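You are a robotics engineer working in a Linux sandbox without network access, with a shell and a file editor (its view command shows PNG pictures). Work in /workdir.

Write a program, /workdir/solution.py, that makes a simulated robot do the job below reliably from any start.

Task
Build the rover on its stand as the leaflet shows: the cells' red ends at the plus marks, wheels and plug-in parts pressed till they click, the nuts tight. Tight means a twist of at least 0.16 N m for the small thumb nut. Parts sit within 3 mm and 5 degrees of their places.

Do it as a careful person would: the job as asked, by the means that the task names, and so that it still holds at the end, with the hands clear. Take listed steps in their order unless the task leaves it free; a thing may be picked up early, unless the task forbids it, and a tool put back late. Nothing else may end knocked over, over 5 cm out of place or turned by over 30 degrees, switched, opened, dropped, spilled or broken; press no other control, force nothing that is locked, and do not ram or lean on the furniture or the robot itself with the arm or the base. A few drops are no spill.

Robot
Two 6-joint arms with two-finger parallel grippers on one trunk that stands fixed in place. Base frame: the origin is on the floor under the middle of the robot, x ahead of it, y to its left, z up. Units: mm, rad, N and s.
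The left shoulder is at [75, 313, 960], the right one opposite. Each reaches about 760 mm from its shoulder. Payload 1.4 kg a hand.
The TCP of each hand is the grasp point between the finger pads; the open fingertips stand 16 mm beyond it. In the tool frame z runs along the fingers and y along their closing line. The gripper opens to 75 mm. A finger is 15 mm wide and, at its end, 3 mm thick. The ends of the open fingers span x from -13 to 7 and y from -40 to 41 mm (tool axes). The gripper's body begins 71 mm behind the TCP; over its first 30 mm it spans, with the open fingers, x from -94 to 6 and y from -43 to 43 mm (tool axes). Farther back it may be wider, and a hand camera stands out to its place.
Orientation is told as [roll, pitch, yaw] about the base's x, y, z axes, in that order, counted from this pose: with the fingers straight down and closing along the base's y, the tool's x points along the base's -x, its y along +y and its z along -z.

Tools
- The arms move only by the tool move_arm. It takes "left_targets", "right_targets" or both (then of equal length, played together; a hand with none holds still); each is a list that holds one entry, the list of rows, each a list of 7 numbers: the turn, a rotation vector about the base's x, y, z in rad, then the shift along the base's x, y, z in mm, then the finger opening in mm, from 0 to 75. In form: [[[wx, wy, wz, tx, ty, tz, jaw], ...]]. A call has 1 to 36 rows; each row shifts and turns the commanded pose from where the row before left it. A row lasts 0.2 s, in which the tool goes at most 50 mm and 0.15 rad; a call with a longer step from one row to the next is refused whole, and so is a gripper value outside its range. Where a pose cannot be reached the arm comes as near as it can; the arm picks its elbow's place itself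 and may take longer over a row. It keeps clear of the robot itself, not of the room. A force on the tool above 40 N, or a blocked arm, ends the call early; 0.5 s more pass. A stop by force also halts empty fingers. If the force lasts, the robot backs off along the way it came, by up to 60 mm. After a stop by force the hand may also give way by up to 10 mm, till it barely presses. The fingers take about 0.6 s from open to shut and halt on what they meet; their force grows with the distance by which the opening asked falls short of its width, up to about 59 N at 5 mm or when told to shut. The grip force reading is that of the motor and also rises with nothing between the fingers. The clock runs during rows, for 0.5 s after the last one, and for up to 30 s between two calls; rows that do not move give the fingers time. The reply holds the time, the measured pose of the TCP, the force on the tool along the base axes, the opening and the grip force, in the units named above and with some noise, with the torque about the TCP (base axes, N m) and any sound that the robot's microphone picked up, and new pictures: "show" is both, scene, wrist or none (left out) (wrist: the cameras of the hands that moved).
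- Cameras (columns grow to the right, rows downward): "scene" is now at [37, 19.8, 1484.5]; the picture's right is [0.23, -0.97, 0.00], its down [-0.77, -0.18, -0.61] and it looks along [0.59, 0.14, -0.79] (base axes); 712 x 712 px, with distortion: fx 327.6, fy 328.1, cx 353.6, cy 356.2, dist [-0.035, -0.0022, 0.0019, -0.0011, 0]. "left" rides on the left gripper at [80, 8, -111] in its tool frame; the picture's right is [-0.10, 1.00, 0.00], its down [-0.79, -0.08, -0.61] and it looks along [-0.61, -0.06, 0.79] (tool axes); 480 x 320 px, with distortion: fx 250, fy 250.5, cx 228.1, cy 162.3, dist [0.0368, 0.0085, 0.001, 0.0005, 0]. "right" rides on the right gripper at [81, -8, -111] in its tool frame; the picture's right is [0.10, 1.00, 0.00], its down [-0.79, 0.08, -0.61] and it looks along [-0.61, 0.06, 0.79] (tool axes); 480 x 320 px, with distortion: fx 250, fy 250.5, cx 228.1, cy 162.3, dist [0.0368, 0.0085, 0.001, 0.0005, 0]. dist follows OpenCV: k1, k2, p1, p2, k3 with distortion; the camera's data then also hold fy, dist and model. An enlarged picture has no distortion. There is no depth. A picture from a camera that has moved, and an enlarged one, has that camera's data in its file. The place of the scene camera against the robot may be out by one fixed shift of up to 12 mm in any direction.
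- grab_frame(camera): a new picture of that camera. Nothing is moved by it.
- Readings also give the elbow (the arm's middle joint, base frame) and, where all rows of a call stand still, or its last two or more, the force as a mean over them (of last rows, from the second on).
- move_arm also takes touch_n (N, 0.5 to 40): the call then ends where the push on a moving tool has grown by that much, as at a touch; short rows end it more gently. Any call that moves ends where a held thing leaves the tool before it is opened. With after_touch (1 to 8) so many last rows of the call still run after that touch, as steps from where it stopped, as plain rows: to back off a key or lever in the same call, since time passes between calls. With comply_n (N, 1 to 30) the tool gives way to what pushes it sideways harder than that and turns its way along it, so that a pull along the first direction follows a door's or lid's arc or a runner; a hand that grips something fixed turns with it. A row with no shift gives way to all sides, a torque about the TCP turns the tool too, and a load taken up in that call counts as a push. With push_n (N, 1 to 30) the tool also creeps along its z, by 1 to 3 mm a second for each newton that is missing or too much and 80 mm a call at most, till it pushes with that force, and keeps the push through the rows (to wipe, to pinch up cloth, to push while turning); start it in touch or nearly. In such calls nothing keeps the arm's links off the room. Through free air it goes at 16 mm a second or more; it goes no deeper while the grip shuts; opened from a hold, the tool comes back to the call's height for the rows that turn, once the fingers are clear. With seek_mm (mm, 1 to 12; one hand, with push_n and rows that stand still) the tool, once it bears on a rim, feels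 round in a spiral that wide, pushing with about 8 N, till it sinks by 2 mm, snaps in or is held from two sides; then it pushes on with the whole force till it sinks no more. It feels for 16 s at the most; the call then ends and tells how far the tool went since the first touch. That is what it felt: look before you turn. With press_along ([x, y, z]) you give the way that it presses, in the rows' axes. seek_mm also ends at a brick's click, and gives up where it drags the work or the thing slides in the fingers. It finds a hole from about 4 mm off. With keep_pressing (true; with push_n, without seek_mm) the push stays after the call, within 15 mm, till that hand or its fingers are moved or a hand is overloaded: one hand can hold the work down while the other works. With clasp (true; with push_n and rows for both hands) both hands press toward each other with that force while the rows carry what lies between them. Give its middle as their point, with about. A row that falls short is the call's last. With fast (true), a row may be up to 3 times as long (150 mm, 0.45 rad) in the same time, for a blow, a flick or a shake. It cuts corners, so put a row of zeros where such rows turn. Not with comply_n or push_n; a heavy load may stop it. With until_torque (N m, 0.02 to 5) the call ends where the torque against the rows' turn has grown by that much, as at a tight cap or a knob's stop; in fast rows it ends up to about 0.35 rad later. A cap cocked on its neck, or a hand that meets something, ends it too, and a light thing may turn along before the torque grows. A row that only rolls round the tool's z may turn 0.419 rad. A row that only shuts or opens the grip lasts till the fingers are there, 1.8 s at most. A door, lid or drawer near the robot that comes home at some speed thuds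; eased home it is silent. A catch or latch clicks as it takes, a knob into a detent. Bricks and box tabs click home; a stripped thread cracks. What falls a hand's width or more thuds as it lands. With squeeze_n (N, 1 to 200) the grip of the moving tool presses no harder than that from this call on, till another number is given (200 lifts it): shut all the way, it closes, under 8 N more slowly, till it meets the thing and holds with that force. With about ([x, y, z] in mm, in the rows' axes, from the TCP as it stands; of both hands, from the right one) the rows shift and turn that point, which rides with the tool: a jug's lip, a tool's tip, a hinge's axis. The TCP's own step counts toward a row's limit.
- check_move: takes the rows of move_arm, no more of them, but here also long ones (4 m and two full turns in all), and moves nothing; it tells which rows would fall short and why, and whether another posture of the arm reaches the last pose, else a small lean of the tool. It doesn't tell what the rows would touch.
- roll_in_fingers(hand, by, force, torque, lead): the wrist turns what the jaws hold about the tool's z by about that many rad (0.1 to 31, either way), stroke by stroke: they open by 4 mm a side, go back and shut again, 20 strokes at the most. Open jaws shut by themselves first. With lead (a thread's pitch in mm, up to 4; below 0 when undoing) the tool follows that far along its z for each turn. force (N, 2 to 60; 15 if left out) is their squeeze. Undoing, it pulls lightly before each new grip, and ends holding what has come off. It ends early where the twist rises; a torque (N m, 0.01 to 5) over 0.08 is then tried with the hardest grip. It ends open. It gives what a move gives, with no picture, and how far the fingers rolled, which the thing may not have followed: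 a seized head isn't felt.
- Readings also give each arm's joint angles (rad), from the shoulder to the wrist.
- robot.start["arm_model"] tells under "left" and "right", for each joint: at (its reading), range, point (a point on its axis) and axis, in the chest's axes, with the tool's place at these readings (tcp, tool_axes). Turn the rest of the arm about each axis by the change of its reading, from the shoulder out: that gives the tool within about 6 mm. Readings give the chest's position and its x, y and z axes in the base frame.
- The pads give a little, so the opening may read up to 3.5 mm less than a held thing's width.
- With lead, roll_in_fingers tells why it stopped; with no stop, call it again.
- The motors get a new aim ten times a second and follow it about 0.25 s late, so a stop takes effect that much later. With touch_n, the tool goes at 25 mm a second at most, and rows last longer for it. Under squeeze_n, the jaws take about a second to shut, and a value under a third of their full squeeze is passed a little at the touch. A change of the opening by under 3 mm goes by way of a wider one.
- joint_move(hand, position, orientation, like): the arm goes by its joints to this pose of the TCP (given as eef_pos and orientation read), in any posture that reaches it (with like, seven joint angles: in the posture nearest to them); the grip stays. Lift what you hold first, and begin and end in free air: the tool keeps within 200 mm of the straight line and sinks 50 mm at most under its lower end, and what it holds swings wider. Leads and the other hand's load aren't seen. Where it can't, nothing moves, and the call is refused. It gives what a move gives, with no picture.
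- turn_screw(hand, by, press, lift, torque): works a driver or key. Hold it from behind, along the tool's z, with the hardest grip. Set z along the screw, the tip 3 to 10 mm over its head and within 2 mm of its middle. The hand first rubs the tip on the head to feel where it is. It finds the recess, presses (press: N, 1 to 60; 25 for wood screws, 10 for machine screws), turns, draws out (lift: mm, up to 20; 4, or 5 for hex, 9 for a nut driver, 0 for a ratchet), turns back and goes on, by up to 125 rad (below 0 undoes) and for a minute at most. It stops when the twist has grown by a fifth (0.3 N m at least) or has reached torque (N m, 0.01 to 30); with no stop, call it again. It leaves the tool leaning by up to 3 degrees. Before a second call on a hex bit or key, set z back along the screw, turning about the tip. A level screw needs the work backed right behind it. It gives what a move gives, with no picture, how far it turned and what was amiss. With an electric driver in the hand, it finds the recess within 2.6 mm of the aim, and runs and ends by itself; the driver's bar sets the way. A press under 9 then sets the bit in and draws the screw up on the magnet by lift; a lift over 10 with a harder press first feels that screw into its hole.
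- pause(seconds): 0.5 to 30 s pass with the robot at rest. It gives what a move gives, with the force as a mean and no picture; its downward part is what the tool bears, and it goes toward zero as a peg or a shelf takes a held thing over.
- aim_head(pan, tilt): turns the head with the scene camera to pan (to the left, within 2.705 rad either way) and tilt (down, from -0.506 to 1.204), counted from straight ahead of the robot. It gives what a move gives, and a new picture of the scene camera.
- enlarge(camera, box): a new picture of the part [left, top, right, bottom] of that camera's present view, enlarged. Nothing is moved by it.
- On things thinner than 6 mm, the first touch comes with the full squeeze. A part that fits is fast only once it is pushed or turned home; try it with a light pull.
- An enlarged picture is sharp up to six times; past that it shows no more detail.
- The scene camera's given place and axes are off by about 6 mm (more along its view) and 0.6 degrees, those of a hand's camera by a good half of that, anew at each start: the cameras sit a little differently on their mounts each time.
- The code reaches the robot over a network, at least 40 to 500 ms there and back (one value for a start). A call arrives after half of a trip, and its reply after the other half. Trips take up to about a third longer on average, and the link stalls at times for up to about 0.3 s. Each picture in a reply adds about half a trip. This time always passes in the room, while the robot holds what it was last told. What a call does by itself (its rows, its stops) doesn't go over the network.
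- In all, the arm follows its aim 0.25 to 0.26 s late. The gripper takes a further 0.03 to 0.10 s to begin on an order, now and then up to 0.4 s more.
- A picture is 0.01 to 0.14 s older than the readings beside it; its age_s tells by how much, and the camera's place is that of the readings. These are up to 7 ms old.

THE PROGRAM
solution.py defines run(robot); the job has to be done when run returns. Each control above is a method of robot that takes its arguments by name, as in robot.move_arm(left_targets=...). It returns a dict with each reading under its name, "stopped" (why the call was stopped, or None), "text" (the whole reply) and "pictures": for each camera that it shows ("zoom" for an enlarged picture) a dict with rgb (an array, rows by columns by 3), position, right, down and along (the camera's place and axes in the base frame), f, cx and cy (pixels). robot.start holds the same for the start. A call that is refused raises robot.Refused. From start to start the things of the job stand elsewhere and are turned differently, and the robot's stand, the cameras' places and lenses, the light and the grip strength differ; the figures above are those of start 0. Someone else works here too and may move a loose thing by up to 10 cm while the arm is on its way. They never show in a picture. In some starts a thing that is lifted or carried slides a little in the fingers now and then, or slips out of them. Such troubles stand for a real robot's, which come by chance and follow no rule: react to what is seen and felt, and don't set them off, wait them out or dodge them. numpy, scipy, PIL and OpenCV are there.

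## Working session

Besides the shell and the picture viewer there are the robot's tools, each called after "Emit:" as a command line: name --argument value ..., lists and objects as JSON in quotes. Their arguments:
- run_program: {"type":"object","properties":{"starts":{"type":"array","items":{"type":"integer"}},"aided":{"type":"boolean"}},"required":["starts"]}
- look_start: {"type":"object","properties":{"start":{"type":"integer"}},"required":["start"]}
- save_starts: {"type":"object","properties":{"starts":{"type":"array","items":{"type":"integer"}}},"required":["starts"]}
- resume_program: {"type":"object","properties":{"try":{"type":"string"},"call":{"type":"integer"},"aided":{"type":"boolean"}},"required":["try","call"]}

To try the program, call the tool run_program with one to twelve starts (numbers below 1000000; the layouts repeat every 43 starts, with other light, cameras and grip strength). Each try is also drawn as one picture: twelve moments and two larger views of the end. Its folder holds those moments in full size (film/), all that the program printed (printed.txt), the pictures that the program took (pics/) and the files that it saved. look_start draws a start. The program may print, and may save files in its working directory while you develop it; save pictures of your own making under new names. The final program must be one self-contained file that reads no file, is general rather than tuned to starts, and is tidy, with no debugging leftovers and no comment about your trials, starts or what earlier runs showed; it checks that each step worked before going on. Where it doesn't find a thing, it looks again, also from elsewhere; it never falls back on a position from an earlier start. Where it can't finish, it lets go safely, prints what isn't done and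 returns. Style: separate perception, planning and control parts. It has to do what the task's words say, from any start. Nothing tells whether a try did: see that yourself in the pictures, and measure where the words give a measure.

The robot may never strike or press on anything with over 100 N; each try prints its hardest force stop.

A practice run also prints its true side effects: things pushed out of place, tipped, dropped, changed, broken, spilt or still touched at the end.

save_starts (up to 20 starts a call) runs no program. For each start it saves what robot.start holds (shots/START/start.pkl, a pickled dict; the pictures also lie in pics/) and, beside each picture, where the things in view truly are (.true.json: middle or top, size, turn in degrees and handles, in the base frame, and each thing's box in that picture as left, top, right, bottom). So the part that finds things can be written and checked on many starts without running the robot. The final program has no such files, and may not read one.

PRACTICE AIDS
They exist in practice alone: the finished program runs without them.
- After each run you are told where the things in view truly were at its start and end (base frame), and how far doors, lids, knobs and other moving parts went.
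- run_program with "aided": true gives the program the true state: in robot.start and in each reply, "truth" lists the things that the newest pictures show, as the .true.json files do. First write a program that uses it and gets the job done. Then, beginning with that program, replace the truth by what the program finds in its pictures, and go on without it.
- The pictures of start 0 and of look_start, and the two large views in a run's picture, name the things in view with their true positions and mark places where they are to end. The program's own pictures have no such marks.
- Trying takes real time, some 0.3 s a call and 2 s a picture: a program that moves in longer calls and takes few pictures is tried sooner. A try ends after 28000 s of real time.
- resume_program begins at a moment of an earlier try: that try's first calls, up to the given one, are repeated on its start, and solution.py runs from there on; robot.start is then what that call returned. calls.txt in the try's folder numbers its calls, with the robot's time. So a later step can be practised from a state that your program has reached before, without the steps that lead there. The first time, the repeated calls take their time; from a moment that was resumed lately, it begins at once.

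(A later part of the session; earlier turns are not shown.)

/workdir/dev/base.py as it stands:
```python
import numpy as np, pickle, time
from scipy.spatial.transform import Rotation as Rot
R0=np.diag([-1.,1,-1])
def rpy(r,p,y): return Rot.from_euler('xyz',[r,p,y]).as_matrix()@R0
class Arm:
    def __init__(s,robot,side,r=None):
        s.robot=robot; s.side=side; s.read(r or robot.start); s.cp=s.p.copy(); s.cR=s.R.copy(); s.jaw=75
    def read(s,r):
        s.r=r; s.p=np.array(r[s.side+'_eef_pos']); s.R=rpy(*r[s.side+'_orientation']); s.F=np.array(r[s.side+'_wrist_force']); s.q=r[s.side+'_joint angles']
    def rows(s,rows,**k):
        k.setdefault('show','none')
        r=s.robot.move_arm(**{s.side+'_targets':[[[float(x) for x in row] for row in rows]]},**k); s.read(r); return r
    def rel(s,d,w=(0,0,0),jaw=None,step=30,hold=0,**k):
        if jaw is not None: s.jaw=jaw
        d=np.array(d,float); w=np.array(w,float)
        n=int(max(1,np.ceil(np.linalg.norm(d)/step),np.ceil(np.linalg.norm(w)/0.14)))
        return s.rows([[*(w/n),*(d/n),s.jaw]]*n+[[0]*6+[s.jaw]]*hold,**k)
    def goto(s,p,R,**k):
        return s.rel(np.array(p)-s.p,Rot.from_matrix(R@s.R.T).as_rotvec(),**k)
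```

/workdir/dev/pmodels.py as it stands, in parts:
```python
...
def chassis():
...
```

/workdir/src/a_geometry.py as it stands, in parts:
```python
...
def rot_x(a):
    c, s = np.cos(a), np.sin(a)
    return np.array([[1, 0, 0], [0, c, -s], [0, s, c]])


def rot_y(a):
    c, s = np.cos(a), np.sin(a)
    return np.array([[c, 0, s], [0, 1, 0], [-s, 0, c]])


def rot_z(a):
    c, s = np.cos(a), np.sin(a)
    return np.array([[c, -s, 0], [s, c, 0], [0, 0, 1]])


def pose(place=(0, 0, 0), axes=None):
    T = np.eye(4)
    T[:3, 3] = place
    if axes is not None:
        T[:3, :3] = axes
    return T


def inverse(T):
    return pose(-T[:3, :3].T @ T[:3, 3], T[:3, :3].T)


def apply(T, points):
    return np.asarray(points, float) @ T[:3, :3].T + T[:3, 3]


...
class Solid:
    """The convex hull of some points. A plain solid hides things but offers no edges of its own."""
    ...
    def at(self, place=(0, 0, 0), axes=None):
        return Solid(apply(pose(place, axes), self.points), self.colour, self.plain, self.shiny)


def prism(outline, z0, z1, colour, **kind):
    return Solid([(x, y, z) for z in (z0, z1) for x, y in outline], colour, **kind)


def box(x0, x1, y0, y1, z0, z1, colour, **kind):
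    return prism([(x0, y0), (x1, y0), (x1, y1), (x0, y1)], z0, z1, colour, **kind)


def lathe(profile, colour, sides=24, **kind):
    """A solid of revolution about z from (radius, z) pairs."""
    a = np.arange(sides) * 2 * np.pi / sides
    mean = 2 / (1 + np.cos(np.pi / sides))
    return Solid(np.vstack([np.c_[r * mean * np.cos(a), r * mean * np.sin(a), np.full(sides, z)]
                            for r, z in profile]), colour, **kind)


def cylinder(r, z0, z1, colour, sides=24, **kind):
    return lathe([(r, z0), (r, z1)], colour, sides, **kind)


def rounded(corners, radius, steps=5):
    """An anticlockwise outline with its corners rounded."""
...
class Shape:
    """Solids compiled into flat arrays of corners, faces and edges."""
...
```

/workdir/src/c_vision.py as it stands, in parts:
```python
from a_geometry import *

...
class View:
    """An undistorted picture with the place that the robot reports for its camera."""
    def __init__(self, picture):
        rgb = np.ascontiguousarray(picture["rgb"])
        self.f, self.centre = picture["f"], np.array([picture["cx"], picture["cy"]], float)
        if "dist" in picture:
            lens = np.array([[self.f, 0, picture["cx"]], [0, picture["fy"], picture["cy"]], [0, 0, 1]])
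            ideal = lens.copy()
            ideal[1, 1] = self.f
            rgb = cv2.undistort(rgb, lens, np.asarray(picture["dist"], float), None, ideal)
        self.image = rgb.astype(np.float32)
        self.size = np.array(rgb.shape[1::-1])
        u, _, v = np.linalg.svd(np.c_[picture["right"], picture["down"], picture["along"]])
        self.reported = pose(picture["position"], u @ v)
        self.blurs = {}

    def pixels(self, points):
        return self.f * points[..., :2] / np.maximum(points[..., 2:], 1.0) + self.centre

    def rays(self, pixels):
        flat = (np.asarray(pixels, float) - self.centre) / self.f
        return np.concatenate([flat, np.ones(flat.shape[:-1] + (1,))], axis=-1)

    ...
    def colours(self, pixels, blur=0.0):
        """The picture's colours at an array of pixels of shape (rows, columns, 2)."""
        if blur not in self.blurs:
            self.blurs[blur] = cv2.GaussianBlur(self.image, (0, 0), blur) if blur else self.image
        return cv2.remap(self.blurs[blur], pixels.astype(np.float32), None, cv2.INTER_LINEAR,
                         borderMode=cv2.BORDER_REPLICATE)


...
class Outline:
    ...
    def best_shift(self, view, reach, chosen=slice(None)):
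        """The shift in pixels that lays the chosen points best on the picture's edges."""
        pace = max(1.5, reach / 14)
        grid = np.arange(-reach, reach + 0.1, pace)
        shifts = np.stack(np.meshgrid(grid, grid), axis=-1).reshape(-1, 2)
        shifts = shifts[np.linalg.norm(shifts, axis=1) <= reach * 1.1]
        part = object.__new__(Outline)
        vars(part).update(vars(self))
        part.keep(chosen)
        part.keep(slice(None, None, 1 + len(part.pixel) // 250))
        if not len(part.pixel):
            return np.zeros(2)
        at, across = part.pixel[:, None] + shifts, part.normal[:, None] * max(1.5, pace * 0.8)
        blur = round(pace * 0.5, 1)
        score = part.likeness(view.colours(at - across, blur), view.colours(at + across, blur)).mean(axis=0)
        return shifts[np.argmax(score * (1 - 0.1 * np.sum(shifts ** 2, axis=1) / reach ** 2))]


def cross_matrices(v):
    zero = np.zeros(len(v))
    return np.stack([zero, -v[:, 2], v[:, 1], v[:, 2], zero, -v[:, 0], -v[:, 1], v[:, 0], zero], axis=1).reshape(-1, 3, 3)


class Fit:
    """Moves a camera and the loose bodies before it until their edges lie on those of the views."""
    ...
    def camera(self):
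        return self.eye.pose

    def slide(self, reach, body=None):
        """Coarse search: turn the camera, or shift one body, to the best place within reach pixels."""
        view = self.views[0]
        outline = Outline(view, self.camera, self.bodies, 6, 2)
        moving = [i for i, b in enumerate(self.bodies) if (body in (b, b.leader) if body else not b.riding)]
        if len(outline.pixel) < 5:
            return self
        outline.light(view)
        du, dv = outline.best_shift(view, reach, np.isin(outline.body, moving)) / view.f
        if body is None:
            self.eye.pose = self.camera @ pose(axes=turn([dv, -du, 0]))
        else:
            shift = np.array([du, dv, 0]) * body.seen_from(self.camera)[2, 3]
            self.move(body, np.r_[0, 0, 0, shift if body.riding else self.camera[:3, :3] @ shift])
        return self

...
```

View /workdir/tmp/a.png

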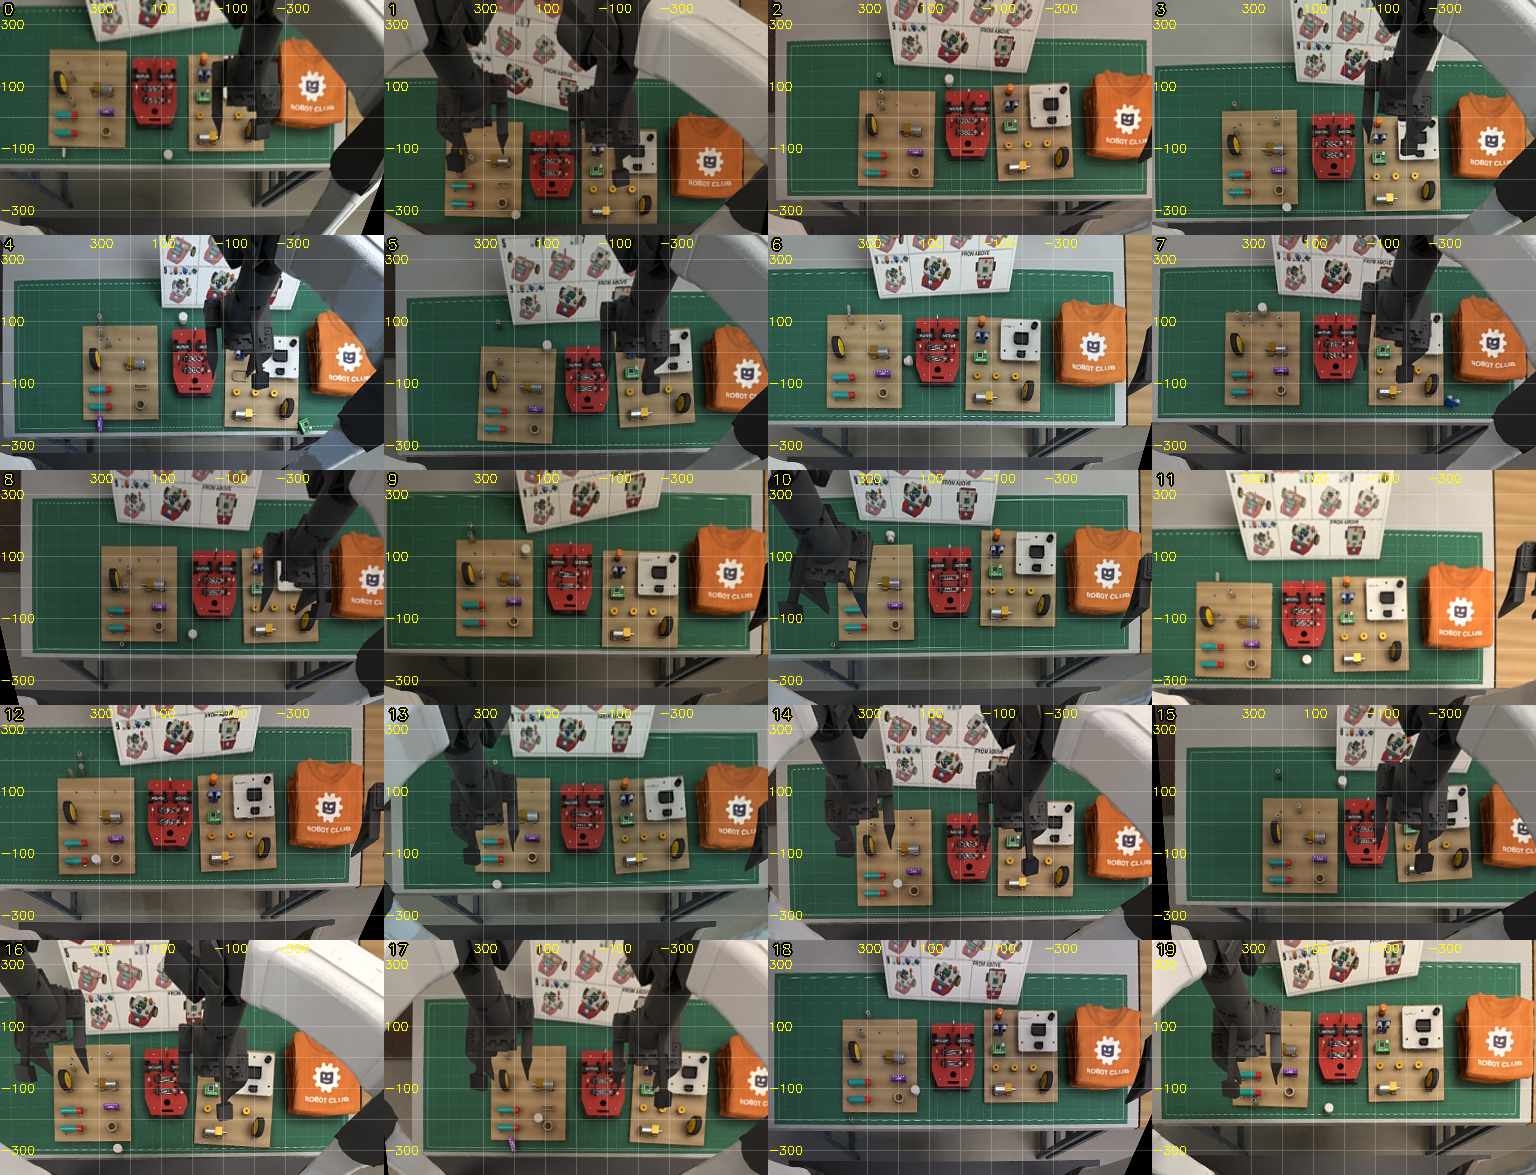

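```bash
cd /workdir; cat > src/b_models.py <<'E'
from a_geometry import *


# ======================================================================
# The kit and the hand: shapes, colours, ways to hold each part, and the leaflet's steps
# ======================================================================

RED, BLACK, WHITE, HOLE = (180, 62, 56), (60, 60, 59), (232, 230, 222), (32, 20, 18)
MAT, WOOD, STEEL, BRASS = (48, 84, 64), (160, 137, 101), (160, 158, 150), (180, 132, 38)
TEAL, PURPLE, GREEN, BLUE = (42, 150, 142), (109, 59, 159), (50, 130, 66), (52, 84, 165)
ORANGE, YELLOW, NYLON, PLUG = (225, 119, 42), (235, 185, 32), (204, 201, 191), (38, 38, 38)

X, Y, Z = np.eye(3)
ALONG_Y, HALF_TURN = rot_x(-np.pi / 2), rot_z(np.pi)

CHASSIS_HEIGHT, BOARD_HEIGHT = 35.4, 10.0
POSTS = [(70, 0), (-16, 50), (-16, -50)]
POST_HEIGHT, DECK_LEVEL, DECK_THICKNESS = 39.5, 28.0, 5.0


def both_sides(solids):
    return solids + [Solid(s.points * [1, -1, 1], s.colour, s.plain, s.shiny) for s in solids]


def placed(solids, place=(0, 0, 0), axes=None):
    return [s.at(place, axes) for s in solids]


def keyed(half_x, half_y, cut):
    """A rectangle with the corner cut off that keys a plug."""
    return [(half_x, -half_y), (half_x, half_y), (cut - half_x, half_y), (-half_x, half_y - cut), (-half_x, -half_y)]


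def chassis_solids():
    """The chassis on its stand; z is 0 on the plate, and the rover's nose points along -x."""
    plate = rounded([(94, -66), (94, 66), (-52, 66), (-102, 48), (-102, -48), (-52, -66)], 8)
    solids = [prism(plate, -5, 0, RED), box(-100, 98.5, -54, 54, -CHASSIS_HEIGHT, 8.6 - CHASSIS_HEIGHT, (50, 45, 45)),
              cylinder(10.2, 0, 0.05, HOLE).at((-65, 0, 0)), prism(keyed(4.25, 18.25, 3.3), 0, 0.05, HOLE).at((-90, 0, 0))]
    for x in (-80, 80):
        solids += both_sides(placed([cylinder(3.5, 0, 0.05, (70, 30, 28), 16),
                                     cylinder(2, 0, 0.1, STEEL, 8, plain=True, shiny=True)], (x, 40, 0)))
    for x, y in POSTS:
        solids += placed([cylinder(2.85, 0, 30.2, (150, 45, 40), 12),
                          lathe([(2.85, 30.2), (2.85, 37.8), (2, POST_HEIGHT)], STEEL, 12, shiny=True)], (x, y, 0))
    cell_bay = [box(-9, 9, -32.2, 32.2, 0, 0.1, BLACK)] + both_sides(
        [box(-7.7, 7.7, 33.4, 36.3, 0, 13.8, BLACK), box(9.6, 12.2, 22.2, 27.7, 0, 9, BLACK),
         box(-12.2, -9.6, 22.2, 27.7, 0, 9, BLACK)])
    plus = [box(-4.7, 4.7, -1.1, 1.1, 0, 0.1, WHITE), box(-1.1, 1.1, -4.7, 4.7, 0, 0.1, WHITE)]
    solids += placed(cell_bay, (-32, 0, 0)) + placed(cell_bay, (3, 0, 0))
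    solids += placed(plus, (-35, -44, 0)) + placed(plus, (8, -44, 0))
    motor_bay = [box(-12.4, 12.4, 9.4, 62, 0, 0.1, BLACK), box(-12.5, 12.5, 6.7, 9.4, 0, 10.8, BLACK)]
    for s in (1, -1):
        motor_bay += [box(13.2 * s, 15.7 * s, 12.2, 21.7, 0, 10.6, BLACK), box(13.2 * s, 15.7 * s, 50.3, 62.4, 0, 10.6, BLACK),
                      box(6 * s, 15.6 * s, 62.6, 65.1, 0, 10.7, BLACK)]
    return solids + placed(both_sides(motor_bay), (39, 0, 0))


class Kind:
    """A type of part.

    pinches: (point between the pads, closing direction, width, cost) for each way to hold it.
    axis: the axis about which it is round, if any. twins: further turns that map it onto itself.
    mark: the colour by which it is spotted. depth: how far it slides from first contact till it is home.
    """

    def __init__(self, name, solids, pinches, mark, depth, axis=None, twins=(), clicks=True):
        self.name, self.shape, self.pinches, self.mark = name, Shape(solids), pinches, mark
        self.depth, self.axis, self.twins, self.clicks = depth, axis, [np.eye(3), *twins], clicks
        self.middle = (self.shape.points.min(axis=0) + self.shape.points.max(axis=0)) / 2
        self.radius = np.linalg.norm(self.shape.points - self.middle, axis=1).max()


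def upright_pinches(x, heights, closing, width, cost=0.0):
    """Pinches one over the other: the higher, the less sure."""
    return [((x, 0, z), closing, width, cost + 0.25 * k) for k, z in enumerate(heights)]


CELL = Kind(
    "cell", placed([cylinder(8.85, -16.8, 32.5, TEAL), cylinder(8.85, -32.3, -16.8, (195, 54, 46))], axes=ALONG_Y),
    [((0, 0, 0), X, 18, 0)], TEAL, 12, axis=Y)

MOTOR = Kind(
    "motor", [box(-12.5, 12.5, -22, 0, -12.5, 12.5, (170, 125, 35), shiny=True)] + placed(
        [cylinder(12.4, -51.8, -22, STEEL, shiny=True), cylinder(4.9, 0, 5.6, STEEL, 12, shiny=True),
         cylinder(2.5, 5.6, 16.4, STEEL, 12, shiny=True)], axes=ALONG_Y),
    [((0, -26, 0), X, 25, 0), ((0, -26, 3), X, 25, 0.3)]
    + [((0, -31, 0), rot_y(a) @ X, 25, 0.5) for a in np.radians([-30, -20, -10, 10, 20, 30])],
    BRASS, 11, twins=[rot_y(k * np.pi / 2) for k in (1, 2, 3)])

WHEEL = Kind(
    "wheel", placed([lathe([(26, -9), (27.9, -7), (27.9, 7), (26, 9)], (48, 48, 48), 40),
                     cylinder(21, -9.1, 9.1, YELLOW, 32)], axes=ALONG_Y),
    [((0, 0, 0), X, 56, 0)], YELLOW, 11, axis=Y)

SPACER = Kind(
    "spacer", [cylinder(6.2, -13.95, 13.95, (135, 122, 100), shiny=True), cylinder(6.18, -14, 14, STEEL, shiny=True),
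               cylinder(3.3, -14.05, 14.05, (58, 55, 48), 16)],
    upright_pinches(0, (5, 8), X, 12), STEEL, POST_HEIGHT, axis=Z, twins=[rot_x(np.pi)], clicks=False)

NUT = Kind(
    "nut", [cylinder(11.1, -6.5, 6.5, BRASS, shiny=True), cylinder(3.3, -6.55, 6.55, (60, 40, 15), 16)],
    upright_pinches(0, (1.5, 3, 4.5), X, 22.5), BRASS, POST_HEIGHT - DECK_LEVEL - DECK_THICKNESS,
    axis=Z, twins=[rot_x(np.pi)], clicks=False)

DECK = Kind(
    "deck", [prism(rounded([(84, -62), (84, 62), (-44, 62), (-44, -62)], 8), 0, DECK_THICKNESS, NYLON),
             prism(keyed(16.5, 21.6, 7), 5, 15, PLUG).at((20.2, 0, 0)), prism(keyed(8.5, 12.6, 6.4), 5, 15, PLUG).at((-28.7, 0, 0)),
             cylinder(9.45, 5, 15, PLUG).at((62.2, -41, 0))]
    + [cylinder(3.3, -0.05, 5.05, (58, 55, 48), 16).at((x, y, 0)) for x, y in POSTS],
    upright_pinches(20.2, (12.5, 14), Y, 43.2) + upright_pinches(20.2, (12.5, 14), X, 33, 0.1),
    NYLON, POST_HEIGHT - DECK_LEVEL, clicks=False)

LINE_SENSOR = Kind(
    "line sensor", [prism(keyed(4, 18, 3.3), 0, 9.5, PLUG), box(-6.9, 6.9, -22.9, 22.9, 9.5, 20.2, PURPLE)]
    + [box(1.6, 4.9, y - 1.65, y + 1.65, 20.2, 20.3, WHITE) for y in (-16, -8, 0, 8, 16)],
    upright_pinches(0, (16.5, 18), X, 14) + upright_pinches(0, (16.5, 18), Y, 46, 0.2), PURPLE, 9.5)

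CASTER = Kind(
    "caster", [lathe([(8.5, 0), (10, 1.5), (10, 14.5)], NYLON), lathe([(13.4, 14.5), (13.4, 25.5), (12.7, 26.2)], NYLON, 32)],
    upright_pinches(0, (21, 22.5), X, 27), NYLON, 14.5, axis=Z)

MODULE = Kind(
    "control module", [prism(keyed(13, 18, 4.5), 0, 7.2, PLUG), box(-16.9, 16.9, -21.9, 21.9, 7.2, 16.5, GREEN),
                       box(-3.9, 10, -2.8, 11.1, 16.5, 17.7, BLACK), box(-5.3, 11.6, -4.3, 12.5, 16.5, 16.8, STEEL, shiny=True),
                       box(6.7, 15.6, -15.9, -7.9, 16.5, 19.3, STEEL, shiny=True),
                       box(-3.9, 0.2, -13.9, -9.9, 16.5, 18.4, (195, 54, 46))],
    upright_pinches(0, (13.5, 15), Y, 44) + upright_pinches(0, (13.5, 15), X, 34, 0.1), GREEN, 7.2)

RANGER = Kind(
    "distance sensor", [prism(keyed(5, 10, 3.3), 0, 7.2, PLUG), box(-8.9, 8.9, -12.7, 12.7, 7.2, 14.4, BLUE),
                        box(3.1, 6, -21.8, 21.8, 15, 34.7, BLUE)]
    + both_sides(placed([cylinder(7.9, -7.85, 3.1, STEEL, shiny=True), cylinder(6.25, -7.95, -7.85, PLUG)],
                        (0, 12.5, 25.4), rot_y(np.pi / 2))),
    upright_pinches(2.5, (23, 27), Y, 43.6), BLUE, 7.2)

BEACON = Kind(
    "beacon", [cylinder(6.5, 0, 7, PLUG), cylinder(10.6, 7, 11.8, PLUG),
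               lathe([(10.4, 11.8), (10.4, 23.8), (9.7, 26.4), (7.8, 28.3), (5.2, 29)], ORANGE)],
    upright_pinches(0, (17, 20), X, 21), ORANGE, 7, axis=Z)


class Seat:
    """Where a part belongs, in the chassis's frame, and the direction from which it comes."""

    def __init__(self, name, kind, place, axes=None, entry=Z):
        self.name, self.kind, self.pose, self.entry = name, kind, pose(place, axes), entry


ON_DECK = DECK_LEVEL + 7.8
POST_NAMES = ("rear", "left", "right")
STEPS = [
    Seat("rear cell", CELL, (3, 0, 9)), Seat("front cell", CELL, (-32, 0, 9)),
    Seat("line sensor", LINE_SENSOR, (-90, 0, -9.5)), Seat("caster", CASTER, (-65, 0, -14.5)),
    Seat("left motor", MOTOR, (39, 62, 12.5)), Seat("right motor", MOTOR, (39, -62, 12.5), HALF_TURN),
    Seat("left wheel", WHEEL, (39, 76.6, 12.5), entry=Y), Seat("right wheel", WHEEL, (39, -76.6, 12.5), HALF_TURN, -Y),
    *[Seat(name + " spacer", SPACER, (x, y, 14)) for name, (x, y) in zip(POST_NAMES, POSTS)],
    Seat("deck", DECK, (0, 0, DECK_LEVEL)),
    *[Seat(name + " nut", NUT, (x, y, DECK_LEVEL + DECK_THICKNESS + 6.5)) for name, (x, y) in zip(POST_NAMES, POSTS)],
    Seat("beacon", BEACON, (62.2, -41, ON_DECK)), Seat("distance sensor", RANGER, (-28.7, 0, ON_DECK)),
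    Seat("control module", MODULE, (20.2, 0, ON_DECK))]


class Tray:
    """A wooden board with nests for parts; z is 0 on its top. side is +1 left of the chassis."""

    def __init__(self, side, bounds, fittings, nests):
        self.side, self.bounds = side, bounds
        self.nests = [(kind, pose(place, axes)) for kind, place, axes in nests]
        rims = [rim.at((*at[:2, 3], 0), at[:3, :3]) for kind, at in self.nests for rim in NEST_RIMS.get(kind, [])]
        self.shape = Shape([box(*bounds, -BOARD_HEIGHT, 0, WOOD)] + fittings + rims)


def rim(x0, x1, y0, y1, height):
    return box(x0, x1, y0, y1, 0, height, (140, 115, 85), plain=True)


NEST_RIMS = {
    CELL: both_sides([rim(9.5, 15, 22, 28, 6), rim(-15, -9.5, 22, 28, 6)]),
    MOTOR: [rim(s * 13.2, s * 19, y0, y1, 8) for s in (1, -1) for y0, y1 in ((-50, -40), (-12, 3))],
    WHEEL: both_sides([rim(-17, 17, 9.5, 12.5, 8)]) + [rim(s * 20, s * 26, -9, 9, 8) for s in (1, -1)],
    LINE_SENSOR: [rim(-7.5, 7.5, -21.5, 21.5, 6)], MODULE: [rim(-17, 17, -22, 22, 5)],
    RANGER: [rim(-9, 9, -13, 13, 5)], BEACON: [rim(-7.5, 7.5, -7.5, 7.5, 5)]}

TRAYS = [
    Tray(+1, (-255, 44.3, -60, 179.7),
         placed([cylinder(14.9, 0, 16.7, (175, 152, 113)), cylinder(10.8, 16.7, 16.75, (85, 68, 45))], (-215.2, -5, 0))
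         + [cylinder(2.2, 0, 8, STEEL, 8, plain=True, shiny=True).at((0, y, 0)) for y in (0, 60, 120)],
         [(CELL, (-219, 119.6, 9), None), (CELL, (-164, 119.6, 9), None), (LINE_SENSOR, (-155, -5, 0), None),
          (MOTOR, (-85, 31.9, 12.5), None), (WHEEL, (-81.2, 130.1, 28), None)]),
    Tray(-1, (-104.8, 194.6, -144.8, 94.8), [],
         [(NUT, (0, y, 6.5), None) for y in (-60, 0, 60)]
         + [(MODULE, (57, 50, 0), None), (RANGER, (115, 50, 0), None), (BEACON, (167, 50, 0), None),
            (DECK, (91.8, -73.1, 12), None), (MOTOR, (-70, 13.2, 12.5), HALF_TURN), (WHEEL, (-53.8, -95.1, 28), HALF_TURN)])]

CHASSIS = Shape(chassis_solids())

# A finger's cross-sections in the tool frame: z, its span in x, and its span in y beyond half the opening.
FINGER_SECTIONS = np.array([(16, -5, 4.7, 0.3, 2.2), (14.3, -6.1, 6.3, -0.15, 2.45), (-13.35, -32.5, 6.3, 0.9, 7.5),
                            (-40.6, -57.2, 5.65, 3.2, 19.6), (-53.8, -86, 6.3, 3.3, 24.3), (-68, -88, 6.4, 3.9, 24.3)])
PINCH_POINT = np.array([0, 0, 11.0])
WIDEST_JAW = 75.0


def finger_shape(side):
    rings = [[(x, side * y, z) for x in (x0, x1) for y in (y0, y1)] for z, x0, x1, y0, y1 in FINGER_SECTIONS]
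    return Shape([Solid(a + b, (52, 52, 54)) for a, b in zip(rings, rings[1:])])


FINGERS = {side: finger_shape(side) for side in (1, -1)}
PALM = Shape([box(-94, 6, -43, 43, -100, -68, None, plain=True)])
E
python3 - <<'E'
import re
s=open('/workdir/src/c_vision.py').read()
s=s.replace('''def cross_matrices(v):
    zero = np.zeros(len(v))
    return np.stack([zero, -v[:, 2], v[:, 1], v[:, 2], zero, -v[:, 0], -v[:, 1], v[:, 0], zero], axis=1).reshape(-1, 3, 3)


''','')
s=s.replace("self.image = rgb.astype(np.float32)","self.image = rgb")
s=s.replace('''                         borderMode=cv2.BORDER_REPLICATE)''','''                         borderMode=cv2.BORDER_REPLICATE).astype(np.float32)''')
s=s.replace('from a_geometry import *','from b_models import *')
s=s.replace('''        """The shift in pixels that lays the chosen points best on the picture's edges."""''','''        """The shift in pixels that lays the chosen points best on the picture's edges, and how well."""''')
s=s.replace("            return np.zeros(2)\n","            return np.zeros(2), 0.0\n")
s=s.replace('''        return shifts[np.argmax(score * (1 - 0.1 * np.sum(shifts ** 2, axis=1) / reach ** 2))]''','''        best = np.argmax(score * (1 - 0.1 * np.sum(shifts ** 2, axis=1) / reach ** 2))
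        return shifts[best], score[best]''')
s=s.replace("np.isin(outline.body, moving)) / view.f","np.isin(outline.body, moving))[0] / view.f")
open('/workdir/src/c_vision.py','w').write(s)
E
cat > solution.py <<'E'
import sys,os,time; sys.path[:0]=['/workdir/dev','/workdir/src']
from base import *
from c_vision import *
def run(robot):
    log={}
    L=Arm(robot,'left'); R=Arm(robot,'right')
    for A,y in ((L,480),(R,-480)): A.goto([230,y,1020],rpy(0,0,0),step=45)
    r=robot.aim_head(pan=0,tilt=1.0); p=r['pictures']['scene']; log['wide']=p; log['truth']=[r.get('truth')]
    v=View(p); im=v.image.astype(float); m=(im[...,0]>2.2*im[...,1])&(im[...,0]>2.0*im[...,2])&(im[...,1]<1.5*im[...,2])
    n,lab,st,cen=cv2.connectedComponentsWithStats(m.astype(np.uint8)); k=1+np.argmax(st[1:,4]*(np.abs(cen[1:,0]-356)<150)); c=cen[k]
    ray=v.reported[:3,:3]@v.rays(c); C=v.reported[:3,3]+ray*(775-v.reported[2,3])/ray[2]; print(C,st[k])
    pts=np.array([C+[x,y,z] for x in(-210,220) for y in(-470,500) for z in(-35,10)])
    px=v.pixels(apply(inverse(v.reported),pts)); lo,hi=px.min(0),px.max(0); print(lo,hi)
    n=np.ceil((hi-lo)/135).astype(int); log['tiles']=[]
    for j in range(n[1]):
        for i in range(n[0]):
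            c=lo+(hi-lo)*(np.array([i,j])+.5)/n
            r=robot.enlarge(camera='scene',box=[int(c[0]-71),int(c[1]-71),int(c[0]+71),int(c[1]+71)]); log['tiles'].append(r['pictures']['zoom']); log['truth'].append(r.get('truth'))
    pickle.dump(log,open('log.pkl','wb'))
E
cd src && python3 -c "
import time;t=time.time()
import c_vision;print(time.time()-t)"
```

```text
1.3189983367919922
```

Emit:
run_program --starts '[0,1,4,6,7,10,11,17]' --aided true

```text
start 0: the program ran to its end; ended at 5 s after 11 calls; force stops 0; side effects: none; picture: runs/008_start0/film.png
truly, at the start (base frame, mm): gear motor middle [578.0, 241.0, 762.0], turned -92.0 degrees; gear motor middle [430.0, -94.0, 762.0], turned -89.0 degrees; spacer middle [539.0, 327.0, 764.0], turned 66.0 degrees; spacer middle [617.0, 326.0, 764.0], turned -12.0 degrees; spacer middle [390.0, 364.0, 746.0], turned -93.0 degrees; rover deck middle [612.0, -198.0, 769.0], turned -90.0 degrees; rover cell middle [446.0, 350.0, 759.0], turned -91.0 degrees; rover cell middle [501.0, 348.0, 759.0], turned -91.0 degrees; ball caster middle [378.0, 35.0, 753.0], turned 147.0 degrees; line sensor middle [507.0, 223.0, 760.0], turned -91.0 degrees; drive wheel middle [584.0, 357.0, 778.0], turned 179.0 degrees; drive wheel middle [446.0, -220.0, 778.0], turned -180.0 degrees; small thumb nut middle [500.0, -65.0, 756.0], turned -90.0 degrees; small thumb nut middle [500.0, -125.0, 756.0], turned -90.0 degrees; small thumb nut middle [500.0, -185.0, 756.0], turned -90.0 degrees; control module middle [557.0, -75.0, 760.0], turned -90.0 degrees
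truly, at the end (base frame, mm): gear motor middle [578.0, 241.0, 762.0], turned -92.0 degrees; gear motor middle [430.0, -94.0, 762.0], turned -89.0 degrees; spacer middle [539.0, 327.0, 764.0], turned 66.0 degrees; spacer middle [617.0, 326.0, 764.0], turned -12.0 degrees; spacer middle [390.0, 364.0, 746.0], turned -93.0 degrees; rover deck middle [612.0, -198.0, 769.0], turned -90.0 degrees; rover cell middle [446.0, 350.0, 759.0], turned -91.0 degrees; rover cell middle [501.0, 348.0, 759.0], turned -91.0 degrees; ball caster middle [378.0, 35.0, 753.0], turned 147.0 degrees; line sensor middle [507.0, 223.0, 760.0], turned -91.0 degrees; drive wheel middle [584.0, 357.0, 778.0], turned 179.0 degrees; drive wheel middle [446.0, -220.0, 778.0], turned -180.0 degrees; small thumb nut middle [500.0, -65.0, 756.0], turned -90.0 degrees; small thumb nut middle [500.0, -125.0, 756.0], turned -90.0 degrees; small thumb nut middle [500.0, -185.0, 756.0], turned -90.0 degrees; control module middle [557.0, -75.0, 760.0], turned -90.0 degrees
[565.98129849  70.6810697  775.        ] [ 302  300   51   61 2145]
[106.5228893  270.86474586] [526.20737485 409.15501814]

start 1: the program ran to its end; ended at 7 s after 11 calls; force stops 0; side effects: none; picture: runs/008_start1/film.png
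truly, at the start (base frame, mm): gear motor middle [378.0, 194.0, 762.0], turned -92.0 degrees; gear motor middle [222.0, -132.0, 762.0], turned -89.0 degrees; spacer middle [504.0, 308.0, 764.0], turned 8.0 degrees; spacer middle [335.0, 310.0, 764.0], turned -83.0 degrees; spacer middle [383.0, 269.0, 764.0], turned 7.0 degrees; rover deck middle [404.0, -236.0, 769.0], turned -90.0 degrees; rover cell middle [247.0, 302.0, 759.0], turned -91.0 degrees; rover cell middle [302.0, 301.0, 759.0], turned -91.0 degrees; ball caster middle [209.0, 134.0, 763.0], turned -45.0 degrees; drive wheel middle [384.0, 309.0, 778.0], turned 179.0 degrees; drive wheel middle [238.0, -258.0, 778.0], turned 180.0 degrees; small thumb nut middle [292.0, -103.0, 756.0], turned -90.0 degrees; small thumb nut middle [292.0, -163.0, 756.0], turned -90.0 degrees; small thumb nut middle [292.0, -223.0, 756.0], turned -90.0 degrees; control module middle [349.0, -113.0, 760.0], turned -90.0 degrees; distance sensor middle [407.0, -113.0, 767.0], turned -90.0 degrees
truly, at the end (base frame, mm): gear motor middle [378.0, 194.0, 762.0], turned -92.0 degrees; gear motor middle [222.0, -132.0, 762.0], turned -89.0 degrees; spacer middle [504.0, 308.0, 764.0], turned 8.0 degrees; spacer middle [335.0, 310.0, 764.0], turned -83.0 degrees; spacer middle [383.0, 269.0, 764.0], turned 7.0 degrees; rover deck middle [404.0, -236.0, 769.0], turned -90.0 degrees; rover cell middle [247.0, 302.0, 759.0], turned -91.0 degrees; rover cell middle [302.0, 301.0, 759.0], turned -91.0 degrees; ball caster middle [209.0, 134.0, 763.0], turned -45.0 degrees; drive wheel middle [384.0, 309.0, 778.0], turned 179.0 degrees; drive wheel middle [238.0, -258.0, 778.0], turned 180.0 degrees; small thumb nut middle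 [292.0, -103.0, 756.0], turned -90.0 degrees; small thumb nut middle [292.0, -163.0, 756.0], turned -90.0 degrees; small thumb nut middle [292.0, -223.0, 756.0], turned -90.0 degrees; control module middle [349.0, -113.0, 760.0], turned -90.0 degrees; distance sensor middle [407.0, -113.0, 767.0], turned -90.0 degrees
[341.08569132  32.93006488 775.        ] [ 307  367   63   85 3608]
[ 61.69768015 327.55954969] [592.5662008  519.45402389]

start 4: the program ran to its end; ended at 9 s after 11 calls; force stops 0; side effects: none; picture: runs/008_start4/film.png
truly, at the start (base frame, mm): gear motor middle [465.0, 115.0, 762.0], turned -91.0 degrees; gear motor middle [303.0, -235.0, 762.0], turned -90.0 degrees; spacer middle [529.0, 193.0, 764.0], turned -163.0 degrees; spacer middle [611.0, 219.0, 754.0], turned 125.0 degrees; spacer middle [565.0, 216.0, 764.0], turned -173.0 degrees; rover deck middle [481.0, -345.0, 769.0], turned -92.0 degrees; rover cell middle [331.0, 220.0, 759.0], turned -90.0 degrees; rover cell middle [386.0, 220.0, 759.0], turned -90.0 degrees; ball caster middle [610.0, -42.0, 753.0], turned 102.0 degrees; line sensor middle [279.0, 222.0, 755.0], turned 174.0 degrees; drive wheel middle [469.0, 230.0, 778.0], turned -180.0 degrees; drive wheel middle [315.0, -361.0, 778.0], turned 178.0 degrees; small thumb nut middle [374.0, -208.0, 756.0], turned -92.0 degrees; small thumb nut middle [372.0, -268.0, 756.0], turned -92.0 degrees; small thumb nut middle [370.0, -328.0, 756.0], turned -92.0 degrees; control module middle [267.0, -430.0, 751.0], turned -155.0 degrees
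truly, at the end (base frame, mm): gear motor middle [465.0, 115.0, 762.0], turned -91.0 degrees; gear motor middle [303.0, -235.0, 762.0], turned -90.0 degrees; spacer middle [529.0, 193.0, 764.0], turned -163.0 degrees; spacer middle [611.0, 219.0, 754.0], turned 125.0 degrees; spacer middle [565.0, 216.0, 764.0], turned -173.0 degrees; rover deck middle [481.0, -345.0, 769.0], turned -92.0 degrees; rover cell middle [331.0, 220.0, 759.0], turned -90.0 degrees; rover cell middle [386.0, 220.0, 759.0], turned -90.0 degrees; ball caster middle [610.0, -42.0, 753.0], turned 102.0 degrees; line sensor middle [279.0, 222.0, 755.0], turned 174.0 degrees; drive wheel middle [469.0, 230.0, 778.0], turned -180.0 degrees; drive wheel middle [315.0, -361.0, 778.0], turned 178.0 degrees; small thumb nut middle [374.0, -208.0, 756.0], turned -92.0 degrees; small thumb nut middle [372.0, -268.0, 756.0], turned -92.0 degrees; small thumb nut middle [370.0, -328.0, 756.0], turned -92.0 degrees; control module middle [267.0, -430.0, 751.0], turned -155.0 degrees
[453.4687044  -49.37922126 775.        ] [ 348  330   57   71 2394]
[126.35544923 294.20856515] [615.36452674 462.47604195]

start 6: the program ran to its end; ended at 8 s after 11 calls; force stops 0; side effects: none; picture: runs/008_start6/film.png
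truly, at the start (base frame, mm): gear motor middle [515.0, 215.0, 762.0], turned -91.0 degrees; gear motor middle [373.0, -127.0, 762.0], turned -90.0 degrees; spacer middle [616.0, 298.0, 764.0], turned -109.0 degrees; spacer middle [660.0, 313.0, 746.0], turned -137.0 degrees; spacer middle [600.0, 200.0, 764.0], turned -90.0 degrees; rover deck middle [552.0, -235.0, 769.0], turned -91.0 degrees; rover cell middle [381.0, 320.0, 759.0], turned -90.0 degrees; rover cell middle [436.0, 320.0, 759.0], turned -90.0 degrees; ball caster middle [492.0, 121.0, 752.0], turned -18.0 degrees; line sensor middle [445.0, 195.0, 760.0], turned -90.0 degrees; drive wheel middle [519.0, 330.0, 778.0], turned -180.0 degrees; drive wheel middle [386.0, -253.0, 778.0], turned 179.0 degrees; small thumb nut middle [444.0, -99.0, 756.0], turned -91.0 degrees; small thumb nut middle [442.0, -159.0, 756.0], turned -91.0 degrees; small thumb nut middle [441.0, -219.0, 756.0], turned -91.0 degrees; control module middle [500.0, -111.0, 760.0], turned -91.0 degrees
truly, at the end (base frame, mm): gear motor middle [515.0, 215.0, 762.0], turned -91.0 degrees; gear motor middle [373.0, -127.0, 762.0], turned -90.0 degrees; spacer middle [616.0, 298.0, 764.0], turned -109.0 degrees; spacer middle [660.0, 313.0, 746.0], turned -137.0 degrees; spacer middle [600.0, 200.0, 764.0], turned -90.0 degrees; rover deck middle [552.0, -235.0, 769.0], turned -91.0 degrees; rover cell middle [381.0, 320.0, 759.0], turned -90.0 degrees; rover cell middle [436.0, 320.0, 759.0], turned -90.0 degrees; ball caster middle [492.0, 121.0, 752.0], turned -18.0 degrees; line sensor middle [445.0, 195.0, 760.0], turned -90.0 degrees; drive wheel middle [519.0, 330.0, 778.0], turned -180.0 degrees; drive wheel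 middle [386.0, -253.0, 778.0], turned 179.0 degrees; small thumb nut middle [444.0, -99.0, 756.0], turned -91.0 degrees; small thumb nut middle [442.0, -159.0, 756.0], turned -91.0 degrees; small thumb nut middle [441.0, -219.0, 756.0], turned -91.0 degrees; control module middle [500.0, -111.0, 760.0], turned -91.0 degrees
[491.52887518  25.61360842 775.        ] [ 311  314   62   76 3118]
[ 67.32900784 275.80293965] [596.28472357 455.44635997]

start 7: the program ran to its end; ended at 12 s after 11 calls; force stops 0; side effects: none; picture: runs/008_start7/film.png
truly, at the start (base frame, mm): gear motor middle [515.0, 165.0, 762.0], turned -90.0 degrees; gear motor middle [380.0, -194.0, 762.0], turned -88.0 degrees; spacer middle [613.0, 241.0, 764.0], turned -91.0 degrees; spacer middle [619.0, 280.0, 764.0], turned -24.0 degrees; spacer middle [600.0, 150.0, 764.0], turned -90.0 degrees; rover deck middle [562.0, -298.0, 769.0], turned -90.0 degrees; rover cell middle [381.0, 270.0, 759.0], turned -90.0 degrees; rover cell middle [436.0, 270.0, 759.0], turned -90.0 degrees; ball caster middle [637.0, 203.0, 763.0], turned -176.0 degrees; line sensor middle [445.0, 145.0, 760.0], turned -90.0 degrees; drive wheel middle [519.0, 280.0, 778.0], turned -180.0 degrees; drive wheel middle [396.0, -320.0, 778.0], turned -180.0 degrees; small thumb nut middle [450.0, -165.0, 756.0], turned -90.0 degrees; small thumb nut middle [450.0, -225.0, 756.0], turned -90.0 degrees; small thumb nut middle [450.0, -285.0, 756.0], turned -90.0 degrees; control module middle [507.0, -175.0, 760.0], turned -90.0 degrees
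truly, at the end (base frame, mm): gear motor middle [515.0, 165.0, 762.0], turned -90.0 degrees; gear motor middle [380.0, -194.0, 762.0], turned -88.0 degrees; spacer middle [613.0, 241.0, 764.0], turned -91.0 degrees; spacer middle [619.0, 280.0, 764.0], turned -24.0 degrees; spacer middle [600.0, 150.0, 764.0], turned -90.0 degrees; rover deck middle [562.0, -298.0, 769.0], turned -90.0 degrees; rover cell middle [381.0, 270.0, 759.0], turned -90.0 degrees; rover cell middle [436.0, 270.0, 759.0], turned -90.0 degrees; ball caster middle [637.0, 203.0, 763.0], turned -176.0 degrees; line sensor middle [445.0, 145.0, 760.0], turned -90.0 degrees; drive wheel middle [519.0, 280.0, 778.0], turned -180.0 degrees; drive wheel middle [396.0, -320.0, 778.0], turned -180.0 degrees; small thumb nut middle [450.0, -165.0, 756.0], turned -90.0 degrees; small thumb nut middle [450.0, -225.0, 756.0], turned -90.0 degrees; small thumb nut middle [450.0, -285.0, 756.0], turned -90.0 degrees; control module middle [507.0, -175.0, 760.0], turned -90.0 degrees
[498.90274871 -18.94310652 775.        ] [ 336  319   51   63 2116]
[137.4900379  287.70102054] [572.34342918 435.16578381]

start 10: the program ran to its end; ended at 9 s after 11 calls; force stops 0; side effects: none; picture: runs/008_start10/film.png
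truly, at the start (base frame, mm): gear motor middle [515.0, 165.0, 762.0], turned -91.0 degrees; gear motor middle [419.0, -185.0, 762.0], turned -90.0 degrees; spacer middle [326.0, 340.0, 754.0], turned 118.0 degrees; spacer middle [576.0, 249.0, 764.0], turned -35.0 degrees; rover deck middle [598.0, -293.0, 769.0], turned -92.0 degrees; rover cell middle [381.0, 270.0, 759.0], turned -90.0 degrees; rover cell middle [436.0, 270.0, 759.0], turned -90.0 degrees; ball caster middle [663.0, 159.0, 752.0], turned 79.0 degrees; line sensor middle [445.0, 145.0, 760.0], turned -90.0 degrees; drive wheel middle [519.0, 280.0, 778.0], turned -180.0 degrees; drive wheel middle [432.0, -311.0, 778.0], turned 178.0 degrees; small thumb nut middle [490.0, -157.0, 756.0], turned -92.0 degrees; small thumb nut middle [488.0, -217.0, 756.0], turned -92.0 degrees; small thumb nut middle [487.0, -277.0, 756.0], turned -92.0 degrees; control module middle [547.0, -169.0, 760.0], turned -92.0 degrees; distance sensor middle [605.0, -170.0, 767.0], turned -92.0 degrees
truly, at the end (base frame, mm): gear motor middle [515.0, 165.0, 762.0], turned -91.0 degrees; gear motor middle [419.0, -185.0, 762.0], turned -90.0 degrees; spacer middle [326.0, 340.0, 754.0], turned 118.0 degrees; spacer middle [576.0, 249.0, 764.0], turned -35.0 degrees; spacer middle [680.0, 281.0, 754.0], turned 11.0 degrees; rover deck middle [598.0, -293.0, 769.0], turned -92.0 degrees; rover cell middle [381.0, 270.0, 759.0], turned -90.0 degrees; rover cell middle [436.0, 270.0, 759.0], turned -90.0 degrees; ball caster middle [663.0, 159.0, 752.0], turned 79.0 degrees; line sensor middle [445.0, 145.0, 760.0], turned -90.0 degrees; drive wheel middle [519.0, 280.0, 778.0], turned -180.0 degrees; drive wheel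 middle [432.0, -311.0, 778.0], turned 178.0 degrees; small thumb nut middle [490.0, -157.0, 756.0], turned -92.0 degrees; small thumb nut middle [488.0, -217.0, 756.0], turned -92.0 degrees; small thumb nut middle [487.0, -277.0, 756.0], turned -92.0 degrees; control module middle [547.0, -169.0, 760.0], turned -92.0 degrees
[505.59957026 -13.95493544 775.        ] [ 331  310   59   73 2843]
[100.83358736 274.30477822] [605.00796569 444.28635559]

start 11: the program ran to its end; ended at 6 s after 11 calls; force stops 0; side effects: none; picture: runs/008_start11/film.png
truly, at the start (base frame, mm): gear motor middle [396.0, 254.0, 762.0], turned -92.0 degrees; gear motor middle [282.0, -81.0, 762.0], turned -87.0 degrees; spacer middle [543.0, 353.0, 746.0], turned -93.0 degrees; spacer middle [482.0, 298.0, 764.0], turned -91.0 degrees; spacer middle [407.0, 332.0, 764.0], turned -168.0 degrees; rover deck middle [466.0, -181.0, 769.0], turned -89.0 degrees; rover cell middle [264.0, 362.0, 759.0], turned -91.0 degrees; rover cell middle [319.0, 361.0, 759.0], turned -91.0 degrees; ball caster middle [279.0, 67.0, 753.0], turned 120.0 degrees; line sensor middle [325.0, 236.0, 760.0], turned -91.0 degrees; drive wheel middle [402.0, 369.0, 778.0], turned 179.0 degrees; drive wheel middle [300.0, -206.0, 778.0], turned -179.0 degrees; small thumb nut middle [351.0, -50.0, 756.0], turned -89.0 degrees; small thumb nut middle [352.0, -110.0, 756.0], turned -89.0 degrees; small thumb nut middle [353.0, -170.0, 756.0], turned -89.0 degrees; control module middle [408.0, -59.0, 760.0], turned -89.0 degrees
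truly, at the end (base frame, mm): gear motor middle [396.0, 254.0, 762.0], turned -92.0 degrees; gear motor middle [282.0, -81.0, 762.0], turned -87.0 degrees; spacer middle [543.0, 353.0, 746.0], turned -93.0 degrees; spacer middle [482.0, 298.0, 764.0], turned -91.0 degrees; spacer middle [407.0, 332.0, 764.0], turned -168.0 degrees; rover deck middle [466.0, -181.0, 769.0], turned -89.0 degrees; rover cell middle [264.0, 362.0, 759.0], turned -91.0 degrees; rover cell middle [319.0, 361.0, 759.0], turned -91.0 degrees; ball caster middle [279.0, 67.0, 753.0], turned 120.0 degrees; line sensor middle [325.0, 236.0, 760.0], turned -91.0 degrees; drive wheel middle [402.0, 369.0, 778.0], turned 179.0 degrees; drive wheel middle [300.0, -206.0, 778.0], turned -179.0 degrees; small thumb nut middle [351.0, -50.0, 756.0], turned -89.0 degrees; small thumb nut middle [352.0, -110.0, 756.0], turned -89.0 degrees; small thumb nut middle [353.0, -170.0, 756.0], turned -89.0 degrees; control module middle [408.0, -59.0, 760.0], turned -89.0 degrees
[402.64208018  80.65546156 775.        ] [ 291  346   58   75 2944]
[ 60.39527172 309.70587646] [550.70679419 482.44797113]

start 17: the program crashed; ended at 7 s after 8 calls; force stops 0; side effects: none; picture: runs/008_start17/film.png
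truly, at the start (base frame, mm): gear motor middle [415.0, 65.0, 762.0], turned -91.0 degrees; gear motor middle [274.0, -280.0, 762.0], turned -91.0 degrees; spacer middle [598.0, 146.0, 754.0], turned 127.0 degrees; spacer middle [568.0, 179.0, 754.0], turned 50.0 degrees; spacer middle [507.0, 177.0, 764.0], turned -55.0 degrees; rover deck middle [450.0, -392.0, 769.0], turned -93.0 degrees; rover cell middle [281.0, 170.0, 759.0], turned -90.0 degrees; rover cell middle [336.0, 170.0, 759.0], turned -90.0 degrees; ball caster middle [306.0, 74.0, 763.0], turned 110.0 degrees; line sensor middle [230.0, 157.0, 755.0], turned 11.0 degrees; drive wheel middle [419.0, 180.0, 778.0], turned -180.0 degrees; drive wheel middle [284.0, -406.0, 778.0], turned 177.0 degrees; small thumb nut middle [345.0, -254.0, 756.0], turned -93.0 degrees; small thumb nut middle [342.0, -314.0, 756.0], turned -93.0 degrees; small thumb nut middle [339.0, -374.0, 756.0], turned -93.0 degrees; control module middle [401.0, -267.0, 760.0], turned -93.0 degrees
truly, at the end (base frame, mm): gear motor middle [415.0, 65.0, 762.0], turned -91.0 degrees; gear motor middle [274.0, -280.0, 762.0], turned -91.0 degrees; spacer middle [598.0, 146.0, 754.0], turned 127.0 degrees; spacer middle [568.0, 179.0, 754.0], turned 50.0 degrees; spacer middle [507.0, 177.0, 764.0], turned -55.0 degrees; rover deck middle [450.0, -392.0, 769.0], turned -93.0 degrees; rover cell middle [281.0, 170.0, 759.0], turned -90.0 degrees; rover cell middle [336.0, 170.0, 759.0], turned -90.0 degrees; ball caster middle [306.0, 74.0, 763.0], turned 110.0 degrees; line sensor middle [230.0, 157.0, 755.0], turned 11.0 degrees; drive wheel middle [419.0, 180.0, 778.0], turned -180.0 degrees; drive wheel middle [284.0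, -406.0, 778.0], turned 177.0 degrees; small thumb nut middle [345.0, -254.0, 756.0], turned -93.0 degrees; small thumb nut middle [342.0, -314.0, 756.0], turned -93.0 degrees; small thumb nut middle [339.0, -374.0, 756.0], turned -93.0 degrees; control module middle [401.0, -267.0, 760.0], turned -93.0 degrees
[ 407.0037766  -124.54225495  775.        ] [ 383  344   67   86 3814]
[135.49225648 302.06278162] [699.06784319 499.71049419]
Traceback (most recent call last):
  File "solution.py", line 18, in run
    r=robot.enlarge(camera='scene',box=[int(c[0]-71),int(c[1]-71),int(c[0]+71),int(c[1]+71)]); log['tiles'].append(r['pictures']['zoom']); log['truth'].append(r.get('truth'))
Refused: 713 is not a number from 0 to 712
```

```bash
cd /workdir; python3 - <<'E'
s=open('/workdir/src/c_vision.py').read()
s=s.replace('''    def pixels(self, points):''','''    @classmethod
    def joined(cls, pictures):
        """One view made of several enlargements by the same camera."""
        views = [cls(p) for p in pictures]
        whole = views[0]
        low = np.min([v.rays((0, 0))[:2] for v in views], axis=0) * whole.f
        high = np.max([v.rays(v.size - 1)[:2] for v in views], axis=0) * whole.f
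        size = (high - low).astype(int)
        image = np.zeros((size[1], size[0], 3), np.uint8)
        for v in views:
            scale = whole.f / v.f
            cv2.warpAffine(v.image, np.c_[scale * np.eye(2), -low - scale * v.centre], tuple(size), image,
                           borderMode=cv2.BORDER_TRANSPARENT)
        whole.image, whole.size, whole.centre = image, size, -low
        return whole

    def pixels(self, points):''')
open('/workdir/src/c_vision.py','w').write(s)
import sys,pickle; sys.path[:0]=['dev','src']
from c_vision import *
for s in (1,10):
    log=pickle.load(open(f'runs/008_start{s}/log.pkl','rb'))
    v=View.joined(log['tiles']); print(v.size,v.f,[ (round(t['f']),round(t['cx']),round(t['cy'])) for t in log['tiles']])
    print({t['name'] for T in log['truth'] if T for t in T},[None if T is None else len(T) for T in log['truth']])
    cv2.imwrite(f'tmp/{"a" if s==1 else "b"}.png',cv2.resize(v.image,None,fx=.6,fy=.6,interpolation=cv2.INTER_AREA)[...,::-1])
E
```

```text
[2663 1189] 1660.5 [(1660, 1454, 266), (1728, 824, 263), (1736, 158, 262), (1684, -492, 265), (1632, 1441, -196), (1715, 823, -215), (1722, 158, -216), (1660, -485, -203)]
{'control module', 'gear motor', 'rover deck', 'ball caster', 'drive wheel', 'spacer', 'rover cell', 'distance sensor', 'small thumb nut'} [16, 16, 16, 16, 16, 16, 16, 16, 16]
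[2572 1134] 1821.9 [(1822, 1292, 556), (1874, 680, 558), (1871, 48, 558), (1811, -562, 556), (1830, 1294, 136), (1878, 680, 132), (1874, 48, 132), (1818, -564, 137)]
{'control module', 'gear motor', 'rover deck', 'ball caster', 'line sensor', 'drive wheel', 'spacer', 'rover cell', 'small thumb nut'} [16, 16, 16, 16, 16, 16, 16, 16, 16]
```

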